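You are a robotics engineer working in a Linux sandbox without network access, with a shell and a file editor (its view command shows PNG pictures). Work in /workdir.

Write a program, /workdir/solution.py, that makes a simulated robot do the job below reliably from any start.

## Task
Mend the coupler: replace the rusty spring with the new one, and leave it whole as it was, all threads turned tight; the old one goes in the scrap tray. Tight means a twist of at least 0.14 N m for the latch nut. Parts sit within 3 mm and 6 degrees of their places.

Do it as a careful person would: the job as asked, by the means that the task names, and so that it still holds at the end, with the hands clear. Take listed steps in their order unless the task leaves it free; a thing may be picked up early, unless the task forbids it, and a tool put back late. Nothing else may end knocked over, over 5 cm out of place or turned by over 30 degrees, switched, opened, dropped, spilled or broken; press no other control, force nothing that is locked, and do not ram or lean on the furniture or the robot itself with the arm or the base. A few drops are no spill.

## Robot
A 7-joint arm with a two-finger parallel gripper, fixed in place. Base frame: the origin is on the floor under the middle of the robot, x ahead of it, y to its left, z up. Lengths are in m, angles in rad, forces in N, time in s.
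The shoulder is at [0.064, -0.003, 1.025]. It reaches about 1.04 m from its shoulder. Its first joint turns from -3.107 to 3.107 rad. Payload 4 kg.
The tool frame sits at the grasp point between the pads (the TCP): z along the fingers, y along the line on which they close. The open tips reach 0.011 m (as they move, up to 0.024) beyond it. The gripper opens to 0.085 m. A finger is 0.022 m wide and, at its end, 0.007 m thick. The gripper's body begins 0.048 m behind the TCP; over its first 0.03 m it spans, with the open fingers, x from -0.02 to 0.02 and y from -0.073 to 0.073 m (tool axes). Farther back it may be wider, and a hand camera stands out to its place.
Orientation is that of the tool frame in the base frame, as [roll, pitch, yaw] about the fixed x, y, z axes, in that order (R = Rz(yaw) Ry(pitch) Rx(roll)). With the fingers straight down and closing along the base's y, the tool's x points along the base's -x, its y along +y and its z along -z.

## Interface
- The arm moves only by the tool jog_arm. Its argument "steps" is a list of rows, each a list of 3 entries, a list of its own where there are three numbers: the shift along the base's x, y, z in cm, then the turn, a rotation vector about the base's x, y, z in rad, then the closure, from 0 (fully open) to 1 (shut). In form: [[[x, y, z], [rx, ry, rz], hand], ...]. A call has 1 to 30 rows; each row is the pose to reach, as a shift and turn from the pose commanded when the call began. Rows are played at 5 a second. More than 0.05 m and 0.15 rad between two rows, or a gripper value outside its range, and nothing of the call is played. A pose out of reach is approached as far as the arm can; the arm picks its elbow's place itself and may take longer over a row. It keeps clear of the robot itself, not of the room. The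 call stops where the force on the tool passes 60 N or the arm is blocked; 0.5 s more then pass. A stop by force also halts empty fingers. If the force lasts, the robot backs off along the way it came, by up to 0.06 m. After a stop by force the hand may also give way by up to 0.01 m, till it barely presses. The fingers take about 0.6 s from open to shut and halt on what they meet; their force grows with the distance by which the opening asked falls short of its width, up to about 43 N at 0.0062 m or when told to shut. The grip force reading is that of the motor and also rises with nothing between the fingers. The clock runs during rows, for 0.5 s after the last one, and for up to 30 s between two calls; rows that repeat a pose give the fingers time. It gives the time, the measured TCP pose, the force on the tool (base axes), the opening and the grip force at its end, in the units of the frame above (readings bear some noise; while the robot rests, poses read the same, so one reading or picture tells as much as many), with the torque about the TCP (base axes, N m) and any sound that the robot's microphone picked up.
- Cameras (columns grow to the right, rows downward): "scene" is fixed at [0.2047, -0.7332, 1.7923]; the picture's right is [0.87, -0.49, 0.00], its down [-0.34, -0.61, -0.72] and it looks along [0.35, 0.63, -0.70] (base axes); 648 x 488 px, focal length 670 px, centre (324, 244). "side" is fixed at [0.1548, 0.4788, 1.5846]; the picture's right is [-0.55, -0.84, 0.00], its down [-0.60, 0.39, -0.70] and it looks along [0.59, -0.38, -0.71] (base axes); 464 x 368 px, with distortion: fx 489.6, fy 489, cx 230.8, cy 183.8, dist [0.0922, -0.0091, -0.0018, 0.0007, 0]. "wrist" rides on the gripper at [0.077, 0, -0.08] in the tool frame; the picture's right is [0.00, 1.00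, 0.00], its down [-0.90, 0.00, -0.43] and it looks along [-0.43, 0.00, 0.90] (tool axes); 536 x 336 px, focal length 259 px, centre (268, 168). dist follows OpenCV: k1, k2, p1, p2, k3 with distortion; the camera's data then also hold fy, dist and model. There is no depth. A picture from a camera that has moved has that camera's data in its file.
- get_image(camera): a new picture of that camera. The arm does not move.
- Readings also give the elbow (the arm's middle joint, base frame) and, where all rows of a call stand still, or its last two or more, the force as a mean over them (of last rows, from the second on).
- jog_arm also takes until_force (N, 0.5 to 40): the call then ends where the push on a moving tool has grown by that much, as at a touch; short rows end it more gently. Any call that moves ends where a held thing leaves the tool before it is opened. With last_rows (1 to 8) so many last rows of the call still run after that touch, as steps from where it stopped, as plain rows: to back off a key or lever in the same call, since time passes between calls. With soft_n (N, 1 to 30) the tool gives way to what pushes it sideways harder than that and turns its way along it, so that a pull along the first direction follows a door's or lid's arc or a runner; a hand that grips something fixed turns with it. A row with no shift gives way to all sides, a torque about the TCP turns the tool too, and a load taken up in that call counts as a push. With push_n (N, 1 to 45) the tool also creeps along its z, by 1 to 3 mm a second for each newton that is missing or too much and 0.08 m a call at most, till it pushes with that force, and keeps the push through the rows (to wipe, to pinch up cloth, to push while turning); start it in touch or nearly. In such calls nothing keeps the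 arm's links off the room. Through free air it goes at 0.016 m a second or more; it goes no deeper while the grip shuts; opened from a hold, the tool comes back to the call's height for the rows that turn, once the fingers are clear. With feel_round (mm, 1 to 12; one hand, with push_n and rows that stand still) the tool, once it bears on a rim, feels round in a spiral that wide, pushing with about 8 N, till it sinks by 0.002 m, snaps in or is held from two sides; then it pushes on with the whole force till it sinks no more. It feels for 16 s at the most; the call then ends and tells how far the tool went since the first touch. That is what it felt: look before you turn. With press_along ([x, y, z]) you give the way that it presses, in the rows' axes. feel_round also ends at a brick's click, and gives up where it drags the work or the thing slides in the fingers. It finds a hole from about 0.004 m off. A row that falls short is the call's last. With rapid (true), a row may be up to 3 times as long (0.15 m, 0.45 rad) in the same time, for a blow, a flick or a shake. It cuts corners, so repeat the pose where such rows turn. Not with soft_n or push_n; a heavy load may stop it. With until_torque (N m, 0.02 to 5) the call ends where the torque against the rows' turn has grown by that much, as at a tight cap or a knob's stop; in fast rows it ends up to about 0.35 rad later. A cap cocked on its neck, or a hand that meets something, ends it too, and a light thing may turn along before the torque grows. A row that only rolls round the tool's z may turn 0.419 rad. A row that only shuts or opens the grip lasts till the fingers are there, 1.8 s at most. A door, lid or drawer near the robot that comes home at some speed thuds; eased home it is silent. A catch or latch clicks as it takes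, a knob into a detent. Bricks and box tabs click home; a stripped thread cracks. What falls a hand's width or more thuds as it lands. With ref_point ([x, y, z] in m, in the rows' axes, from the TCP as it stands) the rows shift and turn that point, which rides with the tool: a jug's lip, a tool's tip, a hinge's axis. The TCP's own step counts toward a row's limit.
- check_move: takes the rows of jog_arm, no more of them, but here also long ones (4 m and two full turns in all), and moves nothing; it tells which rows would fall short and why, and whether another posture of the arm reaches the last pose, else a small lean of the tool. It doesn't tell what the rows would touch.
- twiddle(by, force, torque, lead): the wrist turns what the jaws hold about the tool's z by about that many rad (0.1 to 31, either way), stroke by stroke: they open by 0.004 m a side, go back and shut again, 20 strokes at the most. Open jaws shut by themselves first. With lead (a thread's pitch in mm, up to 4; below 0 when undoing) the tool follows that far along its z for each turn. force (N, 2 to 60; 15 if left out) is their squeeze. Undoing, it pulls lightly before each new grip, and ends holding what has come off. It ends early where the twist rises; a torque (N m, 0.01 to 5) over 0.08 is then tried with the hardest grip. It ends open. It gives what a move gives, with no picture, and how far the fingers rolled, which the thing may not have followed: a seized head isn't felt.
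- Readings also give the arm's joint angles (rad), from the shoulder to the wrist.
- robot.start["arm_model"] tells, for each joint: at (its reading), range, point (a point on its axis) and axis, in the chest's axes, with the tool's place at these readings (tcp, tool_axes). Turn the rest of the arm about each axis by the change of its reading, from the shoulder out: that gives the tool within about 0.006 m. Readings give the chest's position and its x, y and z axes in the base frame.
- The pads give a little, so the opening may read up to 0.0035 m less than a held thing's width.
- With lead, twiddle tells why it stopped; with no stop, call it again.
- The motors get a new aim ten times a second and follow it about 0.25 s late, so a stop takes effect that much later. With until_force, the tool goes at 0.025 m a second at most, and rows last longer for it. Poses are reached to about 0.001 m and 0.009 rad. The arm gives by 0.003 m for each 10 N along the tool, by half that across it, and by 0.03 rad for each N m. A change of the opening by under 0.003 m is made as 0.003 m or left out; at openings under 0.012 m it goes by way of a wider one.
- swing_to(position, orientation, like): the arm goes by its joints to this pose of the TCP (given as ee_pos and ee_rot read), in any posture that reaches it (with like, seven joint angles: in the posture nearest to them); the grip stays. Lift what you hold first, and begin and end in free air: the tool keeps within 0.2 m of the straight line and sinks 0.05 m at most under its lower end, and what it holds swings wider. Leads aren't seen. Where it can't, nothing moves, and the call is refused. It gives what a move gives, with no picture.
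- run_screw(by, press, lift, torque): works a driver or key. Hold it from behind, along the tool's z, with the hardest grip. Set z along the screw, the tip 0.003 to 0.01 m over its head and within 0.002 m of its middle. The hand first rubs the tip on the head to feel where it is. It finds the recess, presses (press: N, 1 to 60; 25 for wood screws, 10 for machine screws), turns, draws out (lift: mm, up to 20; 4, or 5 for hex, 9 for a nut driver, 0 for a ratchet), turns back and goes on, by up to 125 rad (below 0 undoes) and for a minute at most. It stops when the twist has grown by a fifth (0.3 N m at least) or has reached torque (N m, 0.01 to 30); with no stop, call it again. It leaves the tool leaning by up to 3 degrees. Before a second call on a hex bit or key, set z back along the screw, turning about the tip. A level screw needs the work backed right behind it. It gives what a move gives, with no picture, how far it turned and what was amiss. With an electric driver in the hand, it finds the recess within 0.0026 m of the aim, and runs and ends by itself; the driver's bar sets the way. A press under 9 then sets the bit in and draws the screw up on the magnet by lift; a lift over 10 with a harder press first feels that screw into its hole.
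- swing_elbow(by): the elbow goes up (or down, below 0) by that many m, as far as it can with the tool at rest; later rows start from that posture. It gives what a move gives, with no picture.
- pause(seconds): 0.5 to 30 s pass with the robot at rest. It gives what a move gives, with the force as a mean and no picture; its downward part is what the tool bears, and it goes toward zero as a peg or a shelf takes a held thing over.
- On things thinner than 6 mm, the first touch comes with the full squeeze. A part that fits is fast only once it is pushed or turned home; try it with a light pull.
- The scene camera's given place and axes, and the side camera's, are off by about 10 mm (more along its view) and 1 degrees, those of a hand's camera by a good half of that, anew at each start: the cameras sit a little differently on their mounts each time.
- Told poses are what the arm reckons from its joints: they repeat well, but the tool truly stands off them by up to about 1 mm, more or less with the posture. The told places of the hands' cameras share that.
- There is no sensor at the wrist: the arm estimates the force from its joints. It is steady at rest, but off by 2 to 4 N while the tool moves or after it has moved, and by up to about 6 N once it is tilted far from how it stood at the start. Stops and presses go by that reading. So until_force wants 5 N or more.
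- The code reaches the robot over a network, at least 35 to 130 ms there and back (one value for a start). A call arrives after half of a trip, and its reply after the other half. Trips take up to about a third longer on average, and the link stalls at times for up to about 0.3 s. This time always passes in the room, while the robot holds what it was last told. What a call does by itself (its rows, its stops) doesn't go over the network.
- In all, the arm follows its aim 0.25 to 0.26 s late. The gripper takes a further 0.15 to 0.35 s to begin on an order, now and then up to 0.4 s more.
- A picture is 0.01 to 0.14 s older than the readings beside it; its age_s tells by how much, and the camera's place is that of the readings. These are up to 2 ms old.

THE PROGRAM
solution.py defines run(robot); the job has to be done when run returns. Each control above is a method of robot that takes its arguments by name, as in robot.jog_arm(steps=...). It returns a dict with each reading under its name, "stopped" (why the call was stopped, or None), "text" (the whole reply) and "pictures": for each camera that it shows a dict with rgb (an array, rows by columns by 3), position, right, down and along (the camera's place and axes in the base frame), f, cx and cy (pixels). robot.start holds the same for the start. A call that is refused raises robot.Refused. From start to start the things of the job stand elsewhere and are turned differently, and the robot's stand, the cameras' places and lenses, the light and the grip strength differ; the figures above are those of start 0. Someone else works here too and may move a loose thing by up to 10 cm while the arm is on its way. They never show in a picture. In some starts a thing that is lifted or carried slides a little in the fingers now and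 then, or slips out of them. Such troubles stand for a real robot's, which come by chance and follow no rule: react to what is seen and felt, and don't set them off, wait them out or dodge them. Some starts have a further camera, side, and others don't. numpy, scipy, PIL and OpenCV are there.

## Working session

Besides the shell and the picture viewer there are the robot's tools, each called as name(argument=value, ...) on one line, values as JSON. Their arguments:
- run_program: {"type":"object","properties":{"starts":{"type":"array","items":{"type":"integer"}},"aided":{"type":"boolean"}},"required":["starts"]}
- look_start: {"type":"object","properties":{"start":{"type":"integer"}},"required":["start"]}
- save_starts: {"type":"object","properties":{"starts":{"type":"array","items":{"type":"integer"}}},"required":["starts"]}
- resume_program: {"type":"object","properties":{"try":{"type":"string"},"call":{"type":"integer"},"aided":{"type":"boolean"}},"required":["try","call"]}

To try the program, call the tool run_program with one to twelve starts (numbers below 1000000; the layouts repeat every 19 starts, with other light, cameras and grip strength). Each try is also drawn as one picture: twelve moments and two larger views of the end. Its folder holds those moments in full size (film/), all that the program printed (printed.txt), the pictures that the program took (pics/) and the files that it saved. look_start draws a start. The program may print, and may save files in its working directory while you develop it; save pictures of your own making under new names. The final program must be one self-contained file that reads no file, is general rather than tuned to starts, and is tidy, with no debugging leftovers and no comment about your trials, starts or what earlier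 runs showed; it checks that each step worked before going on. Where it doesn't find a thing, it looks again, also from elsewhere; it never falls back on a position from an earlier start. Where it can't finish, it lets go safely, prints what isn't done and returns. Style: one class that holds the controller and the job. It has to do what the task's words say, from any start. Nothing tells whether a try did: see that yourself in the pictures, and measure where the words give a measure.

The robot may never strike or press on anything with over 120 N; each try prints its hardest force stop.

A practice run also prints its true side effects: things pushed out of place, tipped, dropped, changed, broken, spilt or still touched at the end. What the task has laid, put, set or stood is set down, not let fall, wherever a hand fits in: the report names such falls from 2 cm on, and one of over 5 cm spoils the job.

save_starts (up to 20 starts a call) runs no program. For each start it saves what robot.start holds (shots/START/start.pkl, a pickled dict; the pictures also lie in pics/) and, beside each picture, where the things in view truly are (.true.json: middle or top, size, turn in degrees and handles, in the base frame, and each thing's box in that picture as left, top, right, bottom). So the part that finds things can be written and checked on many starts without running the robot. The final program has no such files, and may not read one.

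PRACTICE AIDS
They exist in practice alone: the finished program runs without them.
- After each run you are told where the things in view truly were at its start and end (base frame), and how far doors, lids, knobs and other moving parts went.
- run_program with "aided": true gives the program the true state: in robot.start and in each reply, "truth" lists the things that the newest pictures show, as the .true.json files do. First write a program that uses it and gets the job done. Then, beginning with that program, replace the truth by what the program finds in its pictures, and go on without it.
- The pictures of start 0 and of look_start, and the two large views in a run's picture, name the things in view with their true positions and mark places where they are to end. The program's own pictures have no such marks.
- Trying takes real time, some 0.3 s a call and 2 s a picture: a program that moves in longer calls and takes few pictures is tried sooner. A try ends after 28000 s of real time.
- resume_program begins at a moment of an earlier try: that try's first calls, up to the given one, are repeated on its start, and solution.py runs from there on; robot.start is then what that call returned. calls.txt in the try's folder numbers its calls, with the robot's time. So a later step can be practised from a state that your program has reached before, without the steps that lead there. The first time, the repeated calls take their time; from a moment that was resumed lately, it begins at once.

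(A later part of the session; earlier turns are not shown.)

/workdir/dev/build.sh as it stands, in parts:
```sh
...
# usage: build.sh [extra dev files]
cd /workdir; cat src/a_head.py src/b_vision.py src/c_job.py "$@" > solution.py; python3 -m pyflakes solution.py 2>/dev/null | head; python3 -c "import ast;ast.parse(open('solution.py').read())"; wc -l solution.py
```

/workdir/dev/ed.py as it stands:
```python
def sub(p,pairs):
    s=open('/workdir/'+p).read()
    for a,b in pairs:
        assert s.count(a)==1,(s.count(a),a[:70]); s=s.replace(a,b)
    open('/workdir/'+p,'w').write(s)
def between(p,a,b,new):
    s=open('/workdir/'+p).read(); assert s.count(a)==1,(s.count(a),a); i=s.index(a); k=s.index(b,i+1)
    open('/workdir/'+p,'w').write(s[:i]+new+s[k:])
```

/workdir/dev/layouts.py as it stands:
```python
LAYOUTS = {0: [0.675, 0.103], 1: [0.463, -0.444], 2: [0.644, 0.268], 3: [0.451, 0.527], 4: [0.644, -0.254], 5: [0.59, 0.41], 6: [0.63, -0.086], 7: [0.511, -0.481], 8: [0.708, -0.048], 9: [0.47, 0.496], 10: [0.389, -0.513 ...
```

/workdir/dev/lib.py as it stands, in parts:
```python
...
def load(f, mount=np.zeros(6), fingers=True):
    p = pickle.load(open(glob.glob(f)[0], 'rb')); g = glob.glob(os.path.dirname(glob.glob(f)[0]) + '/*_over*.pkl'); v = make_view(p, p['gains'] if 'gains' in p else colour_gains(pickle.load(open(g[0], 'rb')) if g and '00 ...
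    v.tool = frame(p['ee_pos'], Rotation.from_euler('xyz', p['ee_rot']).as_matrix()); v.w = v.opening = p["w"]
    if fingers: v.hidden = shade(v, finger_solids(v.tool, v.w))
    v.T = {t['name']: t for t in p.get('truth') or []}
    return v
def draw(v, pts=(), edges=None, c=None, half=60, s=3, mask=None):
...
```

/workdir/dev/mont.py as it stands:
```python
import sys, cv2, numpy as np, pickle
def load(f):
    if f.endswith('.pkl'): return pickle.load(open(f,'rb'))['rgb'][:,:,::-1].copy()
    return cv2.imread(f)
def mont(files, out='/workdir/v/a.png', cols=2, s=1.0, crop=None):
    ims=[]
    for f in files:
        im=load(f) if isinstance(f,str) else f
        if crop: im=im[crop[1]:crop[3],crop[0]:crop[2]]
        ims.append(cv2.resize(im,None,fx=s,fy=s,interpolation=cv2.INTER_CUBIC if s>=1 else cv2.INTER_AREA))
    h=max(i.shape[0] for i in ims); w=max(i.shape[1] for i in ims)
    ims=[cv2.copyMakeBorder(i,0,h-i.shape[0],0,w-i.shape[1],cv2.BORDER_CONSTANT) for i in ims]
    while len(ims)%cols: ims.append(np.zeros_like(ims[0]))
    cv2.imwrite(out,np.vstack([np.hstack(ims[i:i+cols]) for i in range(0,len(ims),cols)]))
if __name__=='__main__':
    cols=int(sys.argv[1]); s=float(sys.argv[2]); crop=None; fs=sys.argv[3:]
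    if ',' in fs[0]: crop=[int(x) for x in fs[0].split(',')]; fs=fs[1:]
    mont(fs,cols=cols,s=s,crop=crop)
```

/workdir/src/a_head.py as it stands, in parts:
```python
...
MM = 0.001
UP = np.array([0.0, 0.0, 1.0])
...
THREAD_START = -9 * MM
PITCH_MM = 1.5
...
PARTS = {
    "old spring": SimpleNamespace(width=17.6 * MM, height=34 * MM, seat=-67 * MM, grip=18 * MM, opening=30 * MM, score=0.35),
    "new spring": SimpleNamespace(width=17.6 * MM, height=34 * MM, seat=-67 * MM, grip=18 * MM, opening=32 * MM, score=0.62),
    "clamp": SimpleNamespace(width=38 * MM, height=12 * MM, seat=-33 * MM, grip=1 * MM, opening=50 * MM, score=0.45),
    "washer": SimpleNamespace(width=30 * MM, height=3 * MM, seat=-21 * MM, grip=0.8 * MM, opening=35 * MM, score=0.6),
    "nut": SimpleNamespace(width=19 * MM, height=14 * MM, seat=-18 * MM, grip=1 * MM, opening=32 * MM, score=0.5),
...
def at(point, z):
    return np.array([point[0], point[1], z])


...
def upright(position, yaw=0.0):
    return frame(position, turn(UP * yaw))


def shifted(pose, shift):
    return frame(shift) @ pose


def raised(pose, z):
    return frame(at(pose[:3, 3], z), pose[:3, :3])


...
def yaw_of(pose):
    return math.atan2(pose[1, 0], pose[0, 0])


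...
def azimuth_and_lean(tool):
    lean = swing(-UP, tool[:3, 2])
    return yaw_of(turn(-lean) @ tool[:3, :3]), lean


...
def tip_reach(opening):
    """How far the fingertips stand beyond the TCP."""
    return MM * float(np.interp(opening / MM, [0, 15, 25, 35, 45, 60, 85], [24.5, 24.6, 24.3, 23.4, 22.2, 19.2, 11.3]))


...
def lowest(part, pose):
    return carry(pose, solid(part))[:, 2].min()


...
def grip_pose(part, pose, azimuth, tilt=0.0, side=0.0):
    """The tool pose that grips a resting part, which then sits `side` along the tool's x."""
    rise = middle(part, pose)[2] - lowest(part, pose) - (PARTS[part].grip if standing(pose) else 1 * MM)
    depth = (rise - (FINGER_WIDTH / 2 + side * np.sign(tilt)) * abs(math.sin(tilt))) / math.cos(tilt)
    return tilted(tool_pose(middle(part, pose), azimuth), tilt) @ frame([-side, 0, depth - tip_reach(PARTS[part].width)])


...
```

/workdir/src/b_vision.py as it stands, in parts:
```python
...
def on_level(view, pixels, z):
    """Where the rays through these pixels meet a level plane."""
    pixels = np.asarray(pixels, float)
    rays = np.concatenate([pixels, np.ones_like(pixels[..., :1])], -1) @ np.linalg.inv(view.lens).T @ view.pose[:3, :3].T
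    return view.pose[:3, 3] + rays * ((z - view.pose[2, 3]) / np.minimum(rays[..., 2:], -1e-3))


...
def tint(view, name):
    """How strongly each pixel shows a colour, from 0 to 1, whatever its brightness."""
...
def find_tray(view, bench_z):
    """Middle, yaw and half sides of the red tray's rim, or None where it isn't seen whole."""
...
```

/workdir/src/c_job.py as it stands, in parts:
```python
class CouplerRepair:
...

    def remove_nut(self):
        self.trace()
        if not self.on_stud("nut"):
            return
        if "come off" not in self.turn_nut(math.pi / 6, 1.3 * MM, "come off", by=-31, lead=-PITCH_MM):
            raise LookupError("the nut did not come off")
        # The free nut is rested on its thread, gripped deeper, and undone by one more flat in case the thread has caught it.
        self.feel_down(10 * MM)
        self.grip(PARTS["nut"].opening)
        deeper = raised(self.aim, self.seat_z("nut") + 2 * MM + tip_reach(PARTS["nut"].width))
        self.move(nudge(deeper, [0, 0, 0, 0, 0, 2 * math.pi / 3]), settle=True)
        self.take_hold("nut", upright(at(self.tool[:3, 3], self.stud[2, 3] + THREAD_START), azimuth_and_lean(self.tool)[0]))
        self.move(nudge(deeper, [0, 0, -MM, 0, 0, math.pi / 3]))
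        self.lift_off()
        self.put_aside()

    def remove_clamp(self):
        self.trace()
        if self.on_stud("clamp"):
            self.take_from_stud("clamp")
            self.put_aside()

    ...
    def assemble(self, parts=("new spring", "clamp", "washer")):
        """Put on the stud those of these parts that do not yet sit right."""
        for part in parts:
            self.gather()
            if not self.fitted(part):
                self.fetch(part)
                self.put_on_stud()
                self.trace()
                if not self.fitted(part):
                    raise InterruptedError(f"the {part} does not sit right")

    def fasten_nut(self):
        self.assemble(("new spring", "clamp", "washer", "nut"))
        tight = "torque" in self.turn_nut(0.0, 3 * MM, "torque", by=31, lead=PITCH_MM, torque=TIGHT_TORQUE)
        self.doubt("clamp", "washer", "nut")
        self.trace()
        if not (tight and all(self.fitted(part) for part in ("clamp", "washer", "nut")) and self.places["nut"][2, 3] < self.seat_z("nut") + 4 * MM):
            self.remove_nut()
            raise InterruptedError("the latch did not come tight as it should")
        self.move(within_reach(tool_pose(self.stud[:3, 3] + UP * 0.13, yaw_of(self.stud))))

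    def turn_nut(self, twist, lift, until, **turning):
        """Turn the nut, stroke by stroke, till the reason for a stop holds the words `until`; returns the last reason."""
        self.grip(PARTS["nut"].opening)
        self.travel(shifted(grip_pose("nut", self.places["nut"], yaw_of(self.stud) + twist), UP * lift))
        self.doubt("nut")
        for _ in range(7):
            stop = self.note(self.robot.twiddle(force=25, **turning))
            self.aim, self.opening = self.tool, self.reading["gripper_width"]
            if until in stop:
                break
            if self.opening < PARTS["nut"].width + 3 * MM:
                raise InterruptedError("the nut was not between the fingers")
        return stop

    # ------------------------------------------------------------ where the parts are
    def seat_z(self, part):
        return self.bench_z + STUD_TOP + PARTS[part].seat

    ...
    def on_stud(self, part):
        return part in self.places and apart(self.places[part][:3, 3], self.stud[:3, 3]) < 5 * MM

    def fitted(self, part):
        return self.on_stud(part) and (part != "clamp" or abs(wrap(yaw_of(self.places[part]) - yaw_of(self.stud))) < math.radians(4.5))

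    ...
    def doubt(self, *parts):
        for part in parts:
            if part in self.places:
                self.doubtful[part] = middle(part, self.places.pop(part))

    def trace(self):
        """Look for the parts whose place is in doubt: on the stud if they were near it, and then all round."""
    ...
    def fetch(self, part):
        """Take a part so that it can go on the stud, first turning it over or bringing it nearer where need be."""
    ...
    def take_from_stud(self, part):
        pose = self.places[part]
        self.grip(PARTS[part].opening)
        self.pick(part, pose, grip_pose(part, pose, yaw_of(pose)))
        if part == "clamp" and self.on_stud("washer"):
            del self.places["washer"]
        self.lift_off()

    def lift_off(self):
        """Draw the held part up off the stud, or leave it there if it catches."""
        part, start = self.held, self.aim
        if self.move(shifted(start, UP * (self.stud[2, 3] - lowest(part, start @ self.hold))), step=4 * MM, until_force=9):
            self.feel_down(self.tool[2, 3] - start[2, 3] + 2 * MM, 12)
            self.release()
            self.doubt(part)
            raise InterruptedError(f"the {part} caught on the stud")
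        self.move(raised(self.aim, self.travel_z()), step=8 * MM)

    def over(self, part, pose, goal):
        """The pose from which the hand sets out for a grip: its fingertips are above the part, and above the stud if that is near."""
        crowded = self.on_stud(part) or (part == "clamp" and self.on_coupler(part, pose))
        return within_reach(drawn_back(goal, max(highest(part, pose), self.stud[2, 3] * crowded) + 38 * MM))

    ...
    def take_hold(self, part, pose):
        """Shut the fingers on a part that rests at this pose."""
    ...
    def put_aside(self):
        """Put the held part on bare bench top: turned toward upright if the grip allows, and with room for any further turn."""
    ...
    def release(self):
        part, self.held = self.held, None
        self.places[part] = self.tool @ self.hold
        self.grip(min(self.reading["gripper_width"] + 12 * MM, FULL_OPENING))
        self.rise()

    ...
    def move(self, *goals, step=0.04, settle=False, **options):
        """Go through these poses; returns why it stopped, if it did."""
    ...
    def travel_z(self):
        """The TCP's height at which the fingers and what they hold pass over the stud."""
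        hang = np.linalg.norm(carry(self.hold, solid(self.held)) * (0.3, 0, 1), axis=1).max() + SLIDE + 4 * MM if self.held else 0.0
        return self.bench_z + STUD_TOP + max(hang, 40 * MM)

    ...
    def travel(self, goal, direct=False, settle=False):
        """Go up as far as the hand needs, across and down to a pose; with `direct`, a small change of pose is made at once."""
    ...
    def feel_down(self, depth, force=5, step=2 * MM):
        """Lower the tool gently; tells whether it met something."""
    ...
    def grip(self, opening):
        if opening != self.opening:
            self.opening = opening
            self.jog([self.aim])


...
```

```bash
cd /workdir && cat > /tmp/e.py <<'EOF'
exec(open('/workdir/dev/ed.py').read())
J='src/c_job.py'
between(J,"    def remove_nut(self):","    def remove_clamp(self):",'''    def remove_nut(self):
        """Undo the nut and put it aside. It is rested on its thread and gripped deeper for the way, unless the thread then catches it."""
        for regrip in (True, False):
            self.trace()
            if not self.on_stud("nut"):
                return
            if "come off" not in self.turn_nut(math.pi / 6, 1.3 * MM, "come off", by=-31, lead=-PITCH_MM):
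                raise LookupError("the nut did not come off")
            underside = self.tool[2, 3] - tip_reach(self.opening) - 1.5 * MM
            if regrip:
                underside = self.stud[2, 3] + THREAD_START
                self.feel_down(10 * MM)
                self.grip(PARTS["nut"].opening)
                self.move(raised(self.aim, self.seat_z("nut") + 2 * MM + tip_reach(PARTS["nut"].width)))
            self.take_hold("nut", upright(at(self.tool[:3, 3], underside), azimuth_and_lean(self.tool)[0]))
            if self.lift_off():
                return self.put_aside()
        raise InterruptedError("the nut caught on the stud")

''')
between(J,"    def lift_off(self):","    def over(self, part, pose, goal):",'''    def lift_off(self):
        """Draw the held part up off the stud, or leave it there if it catches; tells whether it came off."""
        part, start = self.held, self.aim
        if self.move(shifted(start, UP * (self.stud[2, 3] - lowest(part, start @ self.hold))), step=4 * MM, until_force=9):
            self.feel_down(self.tool[2, 3] - start[2, 3] + 2 * MM, 12)
            self.release()
            self.doubt(part)
            return False
        self.move(raised(self.aim, self.travel_z()), step=8 * MM)
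        return True

''')
sub(J,[
("""            del self.places["washer"]
        self.lift_off()
""","""            del self.places["washer"]
        if not self.lift_off():
            raise InterruptedError(f"the {part} caught on the stud")
"""),
("""            if not self.fitted(part):
                self.fetch(part)
""","""            if not self.fitted(part):
                self.remove_nut()
                self.fetch(part)
"""),
("""        self.travel(shifted(grip_pose("nut", self.places["nut"], yaw_of(self.stud) + twist), UP * lift))
        self.doubt("nut")
        for _ in range(7):
""","""        self.travel(shifted(grip_pose("nut", self.places["nut"], yaw_of(self.stud) + twist), UP * lift))
        z = self.places["nut"][2, 3]
        over_nut = self.aim[2, 3] - z
        self.doubt("nut")
        for _ in range(7):
"""),
("""                raise InterruptedError("the nut was not between the fingers")
""","""                raise InterruptedError("the nut was not between the fingers")
            # The hand is kept level with the nut, lest the fingertips drag the washer and the clamp round.
            z = np.clip(z - self.reading["fingers rolled"] * PITCH_MM * MM / (2 * math.pi), self.seat_z("nut"), self.stud[2, 3] + THREAD_START)
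            self.move(raised(self.aim, z + over_nut))
"""),
("self.turn_nut(0.0, 3 * MM,","self.turn_nut(0.0, 3.5 * MM,"),
])
EOF
python3 /tmp/e.py && cat > dev/plan.py <<'EOF'
INJECT = {13: [('clamp', 1, 20, 75)], 14: [('nut', 1, 45, 22)]}
EOF
dev/build.sh dev/wrap.py dev/layouts.py dev/plan.py dev/inj.py
```

```text
1819 solution.py
```

run_program(starts=[105,99,108,109], aided=true)

```text
start 105: the program ran to its end; ended at 628 s after 152 calls; force stops 0; side effects: none; picture: runs/026_start105/film.png
truly, at the start (base frame, m): ball coupler middle [0.389, -0.513, 0.798], turned 47.0 degrees; new spring middle [0.207, -0.644, 0.761], turned 43.0 degrees; ball clamp middle [0.369, -0.535, 0.83], turned 47.0 degrees; latch washer middle [0.376, -0.528, 0.837], turned 47.0 degrees; latch nut middle [0.376, -0.528, 0.846], turned 47.0 degrees; rusty spring middle [0.376, -0.528, 0.807], turned 47.0 degrees; scrap top [0.565, -0.324, 0.744], turned 47.0 degrees; coupler leaflet middle [0.211, -0.359, 0.873], turned 44.0 degrees
truly, at the end (base frame, m): ball coupler middle [0.389, -0.513, 0.798], turned 47.0 degrees; new spring middle [0.376, -0.528, 0.807], turned 46.0 degrees; ball clamp middle [0.37, -0.534, 0.83], turned 47.0 degrees; latch washer middle [0.376, -0.528, 0.837], turned 47.0 degrees; latch nut middle [0.376, -0.528, 0.846], turned 1.0 degrees; rusty spring middle [0.568, -0.326, 0.761], turned 47.0 degrees; scrap top [0.565, -0.324, 0.744], turned 47.0 degrees; coupler leaflet middle [0.211, -0.359, 0.873], turned 44.0 degrees; latch parts tray middle [0.223, -0.69, 0.746], turned 43.0 degrees; scrap tray middle [0.565, -0.324, 0.754], turned 47.0 degrees; leg eye middle [0.679, -0.636, 0.752], turned 40.0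 degrees; blue bullet plug middle [0.098, -0.783, 0.746], turned -135.0 degrees
truly, parts that move: tow bar swivel fork turns from 0 (shut) to 90 (open) degrees: -0 at the start, -0 to -0 on the way, -0 at the end; tow bar inner rod slides from 0 (shut) to 220 (open) mm: 0.1 at the start, 0.1 to 0.1 on the way, 0.1 at the end
Trying again, since nothing bore the old spring.
The coupler is mended and the rusty spring is in the scrap tray.

start 99: the program ran to its end; ended at 573 s after 126 calls; force stops 0; side effects: none; picture: runs/026_start99/film.png
truly, at the start (base frame, m): ball coupler middle [0.644, -0.254, 0.798], turned 102.0 degrees; new spring middle [0.588, -0.485, 0.761], turned 94.0 degrees; ball clamp middle [0.65, -0.283, 0.83], turned 102.0 degrees; latch washer middle [0.649, -0.274, 0.837], turned 102.0 degrees; latch nut middle [0.648, -0.274, 0.846], turned 102.0 degrees; rusty spring middle [0.648, -0.274, 0.807], turned 102.0 degrees; scrap top [0.671, 0.027, 0.744], turned 100.0 degrees; coupler leaflet middle [0.389, -0.25, 0.873], turned 90.0 degrees
truly, at the end (base frame, m): ball coupler middle [0.644, -0.254, 0.798], turned 102.0 degrees; new spring middle [0.648, -0.274, 0.807], turned 95.0 degrees; ball clamp middle [0.65, -0.283, 0.83], turned 102.0 degrees; latch washer middle [0.648, -0.274, 0.837], turned 102.0 degrees; latch nut middle [0.648, -0.274, 0.846], turned 58.0 degrees; rusty spring middle [0.673, 0.029, 0.761], turned 102.0 degrees; scrap top [0.671, 0.027, 0.744], turned 100.0 degrees; coupler leaflet middle [0.389, -0.25, 0.873], turned 90.0 degrees; latch parts tray middle [0.634, -0.502, 0.746], turned 94.0 degrees; scrap tray middle [0.671, 0.027, 0.754], turned 100.0 degrees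; leg eye middle [0.93, -0.12, 0.752], turned 85.0 degrees; blue bullet plug middle [0.623, -0.634, 0.746], turned -90.0 degrees
The coupler is mended and the rusty spring is in the scrap tray.

start 108: the program ran to its end; ended at 739 s after 220 calls; force stops 0; side effects: none; picture: runs/026_start108/film.png
truly, at the start (base frame, m): ball coupler middle [0.638, 0.255, 0.798], turned 91.0 degrees; new spring middle [0.603, 0.031, 0.761], turned 83.0 degrees; ball clamp middle [0.639, 0.226, 0.83], turned 91.0 degrees; latch washer middle [0.638, 0.235, 0.837], turned 91.0 degrees; latch nut middle [0.638, 0.235, 0.846], turned 91.0 degrees; rusty spring middle [0.638, 0.235, 0.807], turned 91.0 degrees; scrap top [0.618, 0.526, 0.744], turned 79.0 degrees; blue test lead middle [0.496, -0.15, 0.742]; latch parts tray middle [0.645, 0.006, 0.746], turned 83.0 degrees; blue bullet plug middle [0.623, -0.134, 0.746], turned -90.0 degrees; yellow test lead middle [0.496, -0.205, 0.742]; coupler leaflet middle [0.393, 0.275, 0.873], turned 92.0 degrees; blue bullet plug middle [0.623, -0.166, 0.746], turned -90.0 degrees; yellow bullet plug middle [0.623, -0.189, 0.746], turned -90.0 degrees; white test lead middle [0.496, -0.26, 0.742]; yellow bullet plug middle [0.623, -0.221, 0.746], turned -90.0 degrees
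truly, at the end (base frame, m): ball coupler middle [0.638, 0.255, 0.798], turned 91.0 degrees; new spring middle [0.638, 0.236, 0.807], turned 84.0 degrees; ball clamp middle [0.639, 0.226, 0.83], turned 91.0 degrees; latch washer middle [0.638, 0.235, 0.837], turned -164.0 degrees; latch nut middle [0.638, 0.235, 0.846], turned -156.0 degrees; rusty spring middle [0.619, 0.512, 0.761], turned 91.0 degrees; scrap top [0.618, 0.526, 0.744], turned 79.0 degrees; coupler leaflet middle [0.393, 0.275, 0.873], turned 92.0 degrees; latch parts tray middle [0.645, 0.006, 0.746], turned 83.0 degrees; scrap tray middle [0.618, 0.526, 0.754], turned 79.0 degrees; leg eye middle [0.93, 0.38, 0.752], turned 85.0 degrees; blue bullet plug middle [0.623, -0.134, 0.746], turned -90.0 degrees
Trying again, since the clamp slipped out of the fingers.
Trying again, since the clamp slipped out of the fingers.
Trying again, since the washer has left its place on the clamp.
The coupler is mended and the rusty spring is in the scrap tray.

start 109: the program ran to its end; ended at 621 s after 161 calls; force stops 0; side effects: none; picture: runs/026_start109/film.png
truly, at the start (base frame, m): ball coupler middle [0.667, 0.051, 0.798], turned 67.0 degrees; new spring middle [0.589, -0.173, 0.761], turned 89.0 degrees; ball clamp middle [0.655, 0.024, 0.83], turned 67.0 degrees; latch washer middle [0.659, 0.032, 0.837], turned 67.0 degrees; latch nut middle [0.659, 0.032, 0.846], turned 67.0 degrees; rusty spring middle [0.659, 0.032, 0.807], turned 67.0 degrees; scrap top [0.668, 0.32, 0.744], turned 90.0 degrees; coupler leaflet middle [0.388, 0.068, 0.873], turned 90.0 degrees; latch parts tray middle [0.634, -0.194, 0.746], turned 89.0 degrees; blue test lead middle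 [0.496, -0.35, 0.742]; blue bullet plug middle [0.623, -0.334, 0.746], turned -90.0 degrees; blue bullet plug middle [0.623, -0.366, 0.746], turned -90.0 degrees
truly, at the end (base frame, m): ball coupler middle [0.667, 0.051, 0.798], turned 67.0 degrees; new spring middle [0.66, 0.033, 0.807], turned 107.0 degrees; ball clamp middle [0.656, 0.024, 0.83], turned 66.0 degrees; latch washer middle [0.66, 0.033, 0.837], turned 66.0 degrees; latch nut middle [0.659, 0.032, 0.846], turned -116.0 degrees; rusty spring middle [0.668, 0.32, 0.761], turned 67.0 degrees; scrap top [0.668, 0.32, 0.744], turned 90.0 degrees; coupler leaflet middle [0.388, 0.068, 0.873], turned 90.0 degrees; latch parts tray middle [0.634, -0.194, 0.746], turned 89.0 degrees; scrap tray middle [0.668, 0.32, 0.754], turned 90.0 degrees; leg eye middle [0.93, 0.18, 0.752], turned 85.0 degrees; blue bullet plug middle [0.623, -0.334, 0.746], turned -90.0 degrees
Trying again, since the nut slipped out of the fingers.
The coupler is mended and the rusty spring is in the scrap tray.
```

```bash
cd /workdir; for r in runs/026*; do echo $r; grep -E "turn_nut<fasten|lift_off" $r/log.txt | cut -c1-200 | sed -E 's/ lean [0-9]+//; s/ q [-0-9. ]{15,20}/ /'; done; awk '/== scrap_old/{f=1} /== assemble/{f=0} f' runs/026_start105/log.txt | cut -c1-200 | head -24
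```

```text
runs/026_start105
 243.5 lift_off<remove_nut [ 376.2 -528.1  875.2] az 117 F [-0.2, 0.1, 0.8] w 18.7/39.5N IN [ 0.6 -1.1 11.2] 0
 244.8 lift_off<remove_nut [ 376.  -527.5  896.9] az 117 F [-0.2, -1.1, -1.3] w 18.7/39.6N IN [-0.  -1.2 10.9] 0
 267.2 lift_off<take_from_stud [ 376.3 -528.   882.8] az 47 F [0.3, -2.4, -2.4] w 38.1/39.1N IN [-10.1  -0.6  18.8] 0
 268.6 lift_off<take_from_stud [ 377.1 -527.8  898.7] az 47 F [-0.2, -0.2, -3.3] w 38.1/40.3N IN [-9.4 -1.  18.7] 0
 294.9 lift_off<take_from_stud [ 376.8 -527.8  900. ] az 47 F [-0.6, -0.2, -1.9] w 17.2/39.8N IN [-0.7 -0.5 26. ] 0
 295.9 lift_off<take_from_stud [ 376.8 -527.7  914.3] az 47 F [-0.4, -1.0, 0.0] w 17.2/39.7N IN [-0.8 -0.4 26.3] 0
 444.8 turn_nut<fasten_nut [ 376.6 -528.   878.1] az 48 F [0.2, -2.6, -0.8] w 31.9/0.0N 
 509.6 turn_nut<fasten_nut [ 376.7 -527.3  872. ] az 117 F [0.1, -1.8, -2.0] w 29.3/0.0N .628 
 510.4 turn_nut<fasten_nut [ 376.3 -527.1  873.7] az 117 F [0.4, -1.1, -1.1] w 29.3/0.1N 
 582.3 turn_nut<fasten_nut [ 376.5 -527.3  868.1] az 117 F [-0.3, -0.7, -0.6] w 29.3/0.0N .708 
 583.1 turn_nut<fasten_nut [ 376.4 -527.4  870.4] az 117 F [0.1, -1.2, -0.8] w 29.3/0.0N 
 620.7 turn_nut<fasten_nut [ 376.5 -527.2  868.3] az -88 F [0.9, 0.6, -0.7] w 29.3/0.2N 276 the twist at the wrist rose to the torque asked fo
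runs/026_start108
 245.3 lift_off<remove_nut [637.4 235.  864.5] az -158 F [1.2, -0.7, -1.7] w 18.9/32.0N stopped in row 3: the force on the tool changed by IN [-0.5 -0.1  9.5] 0
 246.0 feel_down<lift_off [637.4 235.  864.5] az -158 F [0.0, -1.2, 1.9] w 18.9/32.8N IN [-0.5 -0.1  9.5] 0
 285.7 lift_off<remove_nut [638.3 235.1 882.6] az -153 F [0.2, 0.2, -0.7] w 19.2/32.6N IN [-0.5 -0.3 19.6] 0
 286.6 lift_off<remove_nut [638.2 235.2 896.5] az -153 F [0.2, -1.6, -1.8] w 19.2/33.4N IN [-0.6 -0.5 19.5] 0
 307.1 lift_off<take_from_stud [638.3 235.  879.7] az 91 F [1.6, -1.5, -2.0] w 38.1/32.8N IN [-9.9  0.5 16.7] 0
 308.4 lift_off<take_from_stud [638.9 235.1 896.8] az 91 F [0.9, -1.5, 0.8] w 27.5/1.8N stopped in row 3: the held thing left the tool; th IN [-8.7 -2.2 66.8] 1
 319.8 lift_off<take_from_stud [638.1 234.9 880.5] az 85 F [0.2, -1.3, -1.2] w 38.1/32.5N IN [-10.   -0.2  18.5] 1
 320.9 lift_off<take_from_stud [637.6 235.4 896.9] az 85 F [0.9, -0.9, -2.3] w 38.1/32.7N IN [-9.4  0.3 17.9] 1
 356.2 lift_off<take_from_stud [638.8 235.4 899.8] az 91 F [0.7, -1.5, -3.0] w 17.2/32.4N IN [-0.4  0.2 24.8] 0
 357.1 lift_off<take_from_stud [639.  235.3 913.6] az 91 F [1.8, -0.2, -3.9] w 17.2/32.9N IN [-0.3 -0.  24.6] 0
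 552.7 turn_nut<fasten_nut [638.3 234.8 876.9] az 92 F [0.2, -2.4, 0.5] w 32.0/0.1N 
 617.6 turn_nut<fasten_nut [637.9 235.5 874.2] az -159 F [0.3, 1.4, 0.1] w 29.2/0.0N .93 
 618.4 turn_nut<fasten_nut [638.1 235.2 872.4] az -159 F [0.3, 1.5, 0.0] w 29.2/0.2N 
 690.2 turn_nut<fasten_nut [637.9 235.6 868.3] az -160 F [1.1, -1.3, 0.0] w 29.2/0.0N .708 
 691.0 turn_nut<fasten_nut [637.9 235.6 868.3] az -160 F [1.1, -1.2, 0.2] w 29.2/0.1N 
 730.3 turn_nut<fasten_nut [638.  235.2 868. ] az -65 F [2.3, 0.0, -0.7] w 29.2/0.0N 603 the twist at the wrist rose to the torque asked fo
runs/026_start109
 245.7 lift_off<remove_nut [658.8  32.2 873.5] az -174 F [0.0, -2.2, -1.3] w 18.8/41.9N IN [-0.2 -0.1  9.5] 0
 246.9 lift_off<remove_nut [658.8  32.3 897.1] az -174 F [0.4, -2.0, -1.8] w 18.8/42.2N IN [ 0.8 -0.1 10.1] 0
 268.7 lift_off<take_from_stud [659.1  33.3 880.8] az 66 F [0.9, -0.7, -5.1] w 38.0/42.3N IN [-10.1   0.   17.9] 0
 269.9 lift_off<take_from_stud [658.9  33.2 897.9] az 66 F [0.0, -0.6, -4.7] w 38.0/41.7N IN [-9.9  0.2 17.9] 0
 344.4 lift_off<take_from_stud [658.9  33.8 900. ] az 66 F [0.1, 0.5, -3.2] w 17.2/41.4N IN [-1.2 -0.4 26. ] 0
 345.4 lift_off<take_from_stud [658.8  33.9 914.3] az 66 F [-0.1, 0.1, -2.8] w 17.2/41.6N IN [-1.2 -0.3 25.3] 0
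 436.8 turn_nut<fasten_nut [659.4  33.1 878.2] az 66 F [-1.1, -0.9, -2.5] w 32.0/0.1N 
 501.1 turn_nut<fasten_nut [659.8  32.3 873.8] az 175 F [-0.1, -1.4, -1.5] w 32.0/0.1N .93 
 501.8 turn_nut<fasten_nut [659.8  32.3 873.8] az 175 F [-0.1, -1.3, -1.4] w 32.0/0.1N 
 573.9 turn_nut<fasten_nut [659.4  32.9 870.2] az -175 F [1.1, -1.3, 0.0] w 29.1/0.1N .533 
 574.6 turn_nut<fasten_nut [659.4  32.9 870.2] az -175 F [0.9, -1.4, -0.2] w 29.1/0.1N 
 613.5 turn_nut<fasten_nut [658.9  32.1 868.9] az -85 F [1.6, -1.1, -0.1] w 29.1/0.0N 603 the twist at the wrist rose to the torque asked fo
runs/026_start99
 253.8 lift_off<remove_nut [ 649.3 -272.9  874.8] az 142 F [-0.7, -1.0, 1.5] w 18.8/33.6N IN [-0.4 -1.  10.8] 0
 255.0 lift_off<remove_nut [ 649.  -272.9  896.8] az 142 F [-1.3, -0.8, 0.9] w 18.8/34.1N IN [-0.7 -0.8  9.8] 0
 273.6 lift_off<take_from_stud [ 649.  -273.4  880.3] az 102 F [0.7, 0.4, -1.7] w 38.1/33.9N IN [-9.6 -1.1 17.3] 0
 274.7 lift_off<take_from_stud [ 648.6 -273.3  897.2] az 102 F [-1.7, -0.1, -2.6] w 38.1/33.7N IN [-9.8 -0.7 17.2] 0
 296.5 lift_off<take_from_stud [ 648.5 -273.1  899. ] az 102 F [-0.8, -0.3, -1.3] w 17.1/33.9N IN [-0.8 -0.7 25. ] 0
 297.5 lift_off<take_from_stud [ 648.5 -273.2  912.6] az 102 F [-1.8, -1.7, 0.3] w 17.1/34.0N IN [-0.7 -0.6 24.6] 0
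 388.1 turn_nut<fasten_nut [ 648.9 -273.   876.3] az 102 F [0.1, -0.5, 0.8] w 31.9/0.0N 
 453.7 turn_nut<fasten_nut [ 649.1 -272.7  871.9] az 161 F [0.3, 0.4, 2.3] w 29.1/0.0N .802 
 454.5 turn_nut<fasten_nut [ 648.9 -272.9  872.7] az 161 F [-1.1, -0.5, 1.6] w 29.1/0.1N 
 513.9 turn_nut<fasten_nut [ 649.9 -272.9  870.2] az 161 F [-0.3, 0.5, 2.0] w 29.1/0.0N .566 
 514.6 turn_nut<fasten_nut [ 649.8 -272.9  869.2] az 161 F [-0.2, 0.0, 1.7] w 29.1/0.2N 
 565.7 turn_nut<fasten_nut [ 649.1 -272.5  867.5] az -31 F [-2.3, 0.1, 0.2] w 29.1/0.0N 4 the twist at the wrist rose to the torque asked fo
== scrap_old_spring
 283.3 grip<take_from_stud [ 492.6 -543.4  897.5] az -42 lean 0 F [0.4, 0.0, -0.8] w 29.7/0.0N q 0.1 -0.1 1.6 0.2  
 286.5 pick<take_from_stud [ 376.9 -527.6  895.7] az 47 lean 0 F [-0.1, -1.2, -0.9] w 29.7/0.0N q -0.2 0.2 1.3 1.8  
 289.7 pick<take_from_stud [ 377.1 -527.8  832.8] az 47 lean 0 F [0.2, -0.4, 0.3] w 29.7/0.1N q -0.2 0.2 1.1 1.8  
 290.9 grip<take_hold [ 377.1 -527.9  832.8] az 47 lean 0 F [0.3, -0.5, 0.3] w 17.2/39.7N q -0.2 0.2 1.1 1.8  
 294.9 lift_off<take_from_stud [ 376.8 -527.8  900. ] az 47 lean 0 F [-0.6, -0.2, -1.9] w 17.2/39.8N q -0.2 0.2 1.3 1.8   IN [-0.7 -0.5 26. ] 0
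 295.9 lift_off<take_from_stud [ 376.8 -527.7  914.3] az 47 lean 0 F [-0.4, -1.0, 0.0] w 17.2/39.7N q -0.2 0.2 1.3 1.8   IN [-0.8 -0.4 26.3] 0
 297.9 scrap_place<scrap_old_spring [ 523.9 -366.8  913.5] az 47 lean 0 F [0.1, -0.2, -0.3] w 17.2/39.7N q -0.2 0.2 1.2 1.4   IN [-0.8 -0.5 25.5] 0
      pic 005_scrap_place old spring true in tool [-0.8 -0.5 25.5] yaw -0 tilt 0 hold [-0.1  0.  25.3]
 299.7 rise<overview [ 523.8 -366.6 1089.9] az 47 lean 0 F [0.1, -0.5, -2.2] w 17.2/39.7N q -0.2 0.1 1.8 1.4   IN [-0.9 -0.3 25.9] 0
 303.3 overview<scrap_place [ 479.9 -269.3 1090.1] az -33 lean 25 F [1.4, -0.1, -1.8] w 17.2/39.6N q -0.0 -0.0 0.9 0.0   IN [-0.3  1.3 25.3] 25
      pic 006_overview old spring true in tool [-0.3  1.3 25.3] yaw -0 tilt 25 hold [-0.1  0.  25.3]
 307.9 set_down<scrap_old_spring [590.6  39.3 827.5] az 47 lean 0 F [0.2, -0.2, 0.1] w 17.2/39.9N q -0.3 0.3 0.9 0.5   IN [-1.5  0.5 25.5] 0
 309.7 set_down<scrap_old_spring [590.8  38.6 800.3] az 47 lean 0 F [-0.6, -0.5, 0.0] w 17.2/39.4N q -0.3 0.3 0.9 0.5   IN [-1.1 -0.1 25.3] 0
 312.5 feel_down<set_down [590.4  39.1 770.1] az 47 lean 0 F [0.6, -1.5, -0.4] w 17.2/39.6N q -0.3 0.3 0.8 0.5   IN [-1.2  0.5 26.1] 0
!! nothing bore the old spring
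 318.5 set_down<put_aside [ 281.9 -446.7  974.2] az 47 lean 0 F [0.1, -1.3, -0.1] w 17.2/40.1N q -0.3 0.1 1.2 1.8   IN [-0.8 -0.4 25.2] 0
 320.5 set_down<put_aside [ 241.7 -511.1  823. ] az 48 lean 0 F [0.3, -0.4, 0.1] w 17.2/39.5N q -0.2 0.2 0.9 1.9   IN [-1.1 -1.4 26. ] 0
 323.1 set_down<put_aside [ 240.  -512.1  796.8] az 47 lean 0 F [0.9, 0.0, -0.3] w 17.2/39.9N q -0.2 0.2 0.9 1.9   IN [-0.7 -0.8 25.8] 0
 325.2 feel_down<set_down [ 240.7 -512.   782.5] az 47 lean 0 F [-1.0, -0.8, 0.0] w 17.2/39.8N q -0.2 0.2 0.8 1.9  stopped in row 8: the force on the tool changed by IN [-1.3 -1.2 25.5] 0
 326.4 grip<release [ 240.7 -512.   782.5] az 47 lean 0 F [-0.9, -0.7, -0.3] w 29.3/0.0N q -0.2 0.2 0.8 1.9  
 327.6 rise<release [ 240.4 -511.8  898. ] az 48 lean 0 F [0.1, -1.4, 0.5] w 29.3/0.1N q -0.2 0.2 1.1 1.9  
 328.6 grip<let_go [ 240.5 -511.9  897.4] az 47 lean 0 F [-0.4, -1.2, -0.2] w 41.1/0.0N q -0.2 0.2 1.1 1.9  
 330.4 look_at_stud<trace [ 377.2 -526.9  897.9] az 47 lean 0 F [0.5, -1.0, -0.1] w 41.1/0.0N q -0.2 0.2 1.3 1.8  
```

```bash
cd /workdir && cat > dev/t33.py <<'EOF'
exec(open('/workdir/dev/lib.py').read())
ims=[]
for f in ['005_scrap_place','006_overview']:
    v=load('runs/026_start105/%s.pkl'%f); t=find_tray(v,.74); print(t)
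    for c in cv2.findContours((tint(v,"red")>0.5).astype(np.uint8),cv2.RETR_EXTERNAL,cv2.CHAIN_APPROX_SIMPLE)[0]:
        r=cv2.minAreaRect(on_level(v,c[:,0],.762)[:,:2].astype(np.float32))
        if max(r[1])>.05: print(f,np.round(r[0],3),np.round(r[1],3),cv2.contourArea(c))
    ims+= [draw(v,half=None,c=(0,0),s=1.2),draw(v,half=None,c=(0,0),s=1.2,mask=(tint(v,'red')>.5))]
mont(ims,cols=2)
EOF
python3 dev/t33.py; grep -n "pic\|scrap_place\|overview" runs/026_start105/log.txt | sed -n 8,30p | cut -c1-120
```

```text
None
005_scrap_place [ 0.56 -0.33] [0.11 0.17] 28715.5
namespace(pose=array([[ 0.54, -0.84,  0.  ,  0.63],
       [ 0.84,  0.54,  0.  ,  0.06],
       [ 0.  ,  0.  ,  1.  ,  0.74],
       [ 0.  ,  0.  ,  0.  ,  1.  ]]), half=array([0.08, 0.07]))
006_overview [0.63 0.06] [0.16 0.14] 5632.0
006_overview [ 0.57 -0.32] [0.13 0.16] 7751.5
47: 260.4 pick<take_from_stud [ 376.1 -527.3  895.2] az 48 lean 0 F [0.6, -1.0, -0.9] w 49.5/0.0N q -0.2 0.2 1.3 1.8  
48: 263.1 pick<take_from_stud [ 376.5 -527.5  847.6] az 47 lean 0 F [-0.4, -1.8, 0.7] w 49.5/0.2N q -0.2 0.2 1.2 1.8  
64: 286.5 pick<take_from_stud [ 376.9 -527.6  895.7] az 47 lean 0 F [-0.1, -1.2, -0.9] w 29.7/0.0N q -0.2 0.2 1.3 1.8  
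65: 289.7 pick<take_from_stud [ 377.1 -527.8  832.8] az 47 lean 0 F [0.2, -0.4, 0.3] w 29.7/0.1N q -0.2 0.2 1.1 1.8  
69: 297.9 scrap_place<scrap_old_spring [ 523.9 -366.8  913.5] az 47 lean 0 F [0.1, -0.2, -0.3] w 17.2/39.7N q -0.2 0.2 1
70:      pic 005_scrap_place old spring true in tool [-0.8 -0.5 25.5] yaw -0 tilt 0 hold [-0.1  0.  25.3]
71: 299.7 rise<overview [ 523.8 -366.6 1089.9] az 47 lean 0 F [0.1, -0.5, -2.2] w 17.2/39.7N q -0.2 0.1 1.8 1.4   IN [-0
72: 303.3 overview<scrap_place [ 479.9 -269.3 1090.1] az -33 lean 25 F [1.4, -0.1, -1.8] w 17.2/39.6N q -0.0 -0.0 0.9 0.
73:      pic 006_overview old spring true in tool [-0.3  1.3 25.3] yaw -0 tilt 25 hold [-0.1  0.  25.3]
87:      pic 007_look_at_stud
89:      pic 008_seek
95:      pic 009_look_closely
98: 338.3 pick<take [ 241.  -511.9  812. ] az 48 lean 0 F [-0.7, -1.2, -0.7] w 29.3/0.1N q -0.2 0.2 0.9 1.9  
99: 340.1 pick<take [ 240.2 -512.7  783.3] az 48 lean 0 F [-0.7, -1.0, 0.3] w 29.3/0.0N q -0.2 0.2 0.8 1.9  
101: 346.5 scrap_place<scrap_old_spring [613.4  12.8 914.5] az 138 lean 0 F [-0.3, -1.0, -0.4] w 17.2/39.6N q -0.6 0.5 1
102: 347.3 scrap_place<scrap_old_spring [613.4  12.6 914.2] az 138 lean 0 F [-0.3, -1.2, -1.4] w 17.2/40.1N q -0.6 0.5 1
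103:      pic 010_scrap_place old spring true in tool [ 0.8 -1.4 26.2] yaw -1 tilt 0 hold [ 0.6  0.  25.8]
104: 349.2 rise<overview [ 613.2   12.1 1090.7] az 138 lean 0 F [-0.6, -0.7, 0.3] w 17.2/39.7N q -0.7 0.4 1.7 2.2   IN [
105: 354.1 overview<scrap_place [ 526.7   46.  1090.4] az 6 lean 25 F [1.3, -1.9, 0.2] w 17.2/40.3N q -0.3 0.0 0.9 -0.0 
106:      pic 011_overview old spring true in tool [ 0.1  1.1 26. ] yaw -1 tilt 25 hold [ 0.6  0.  25.8]
113:      pic 012_seek
118:      pic 013_seek
124:      pic 014_look_closely
```

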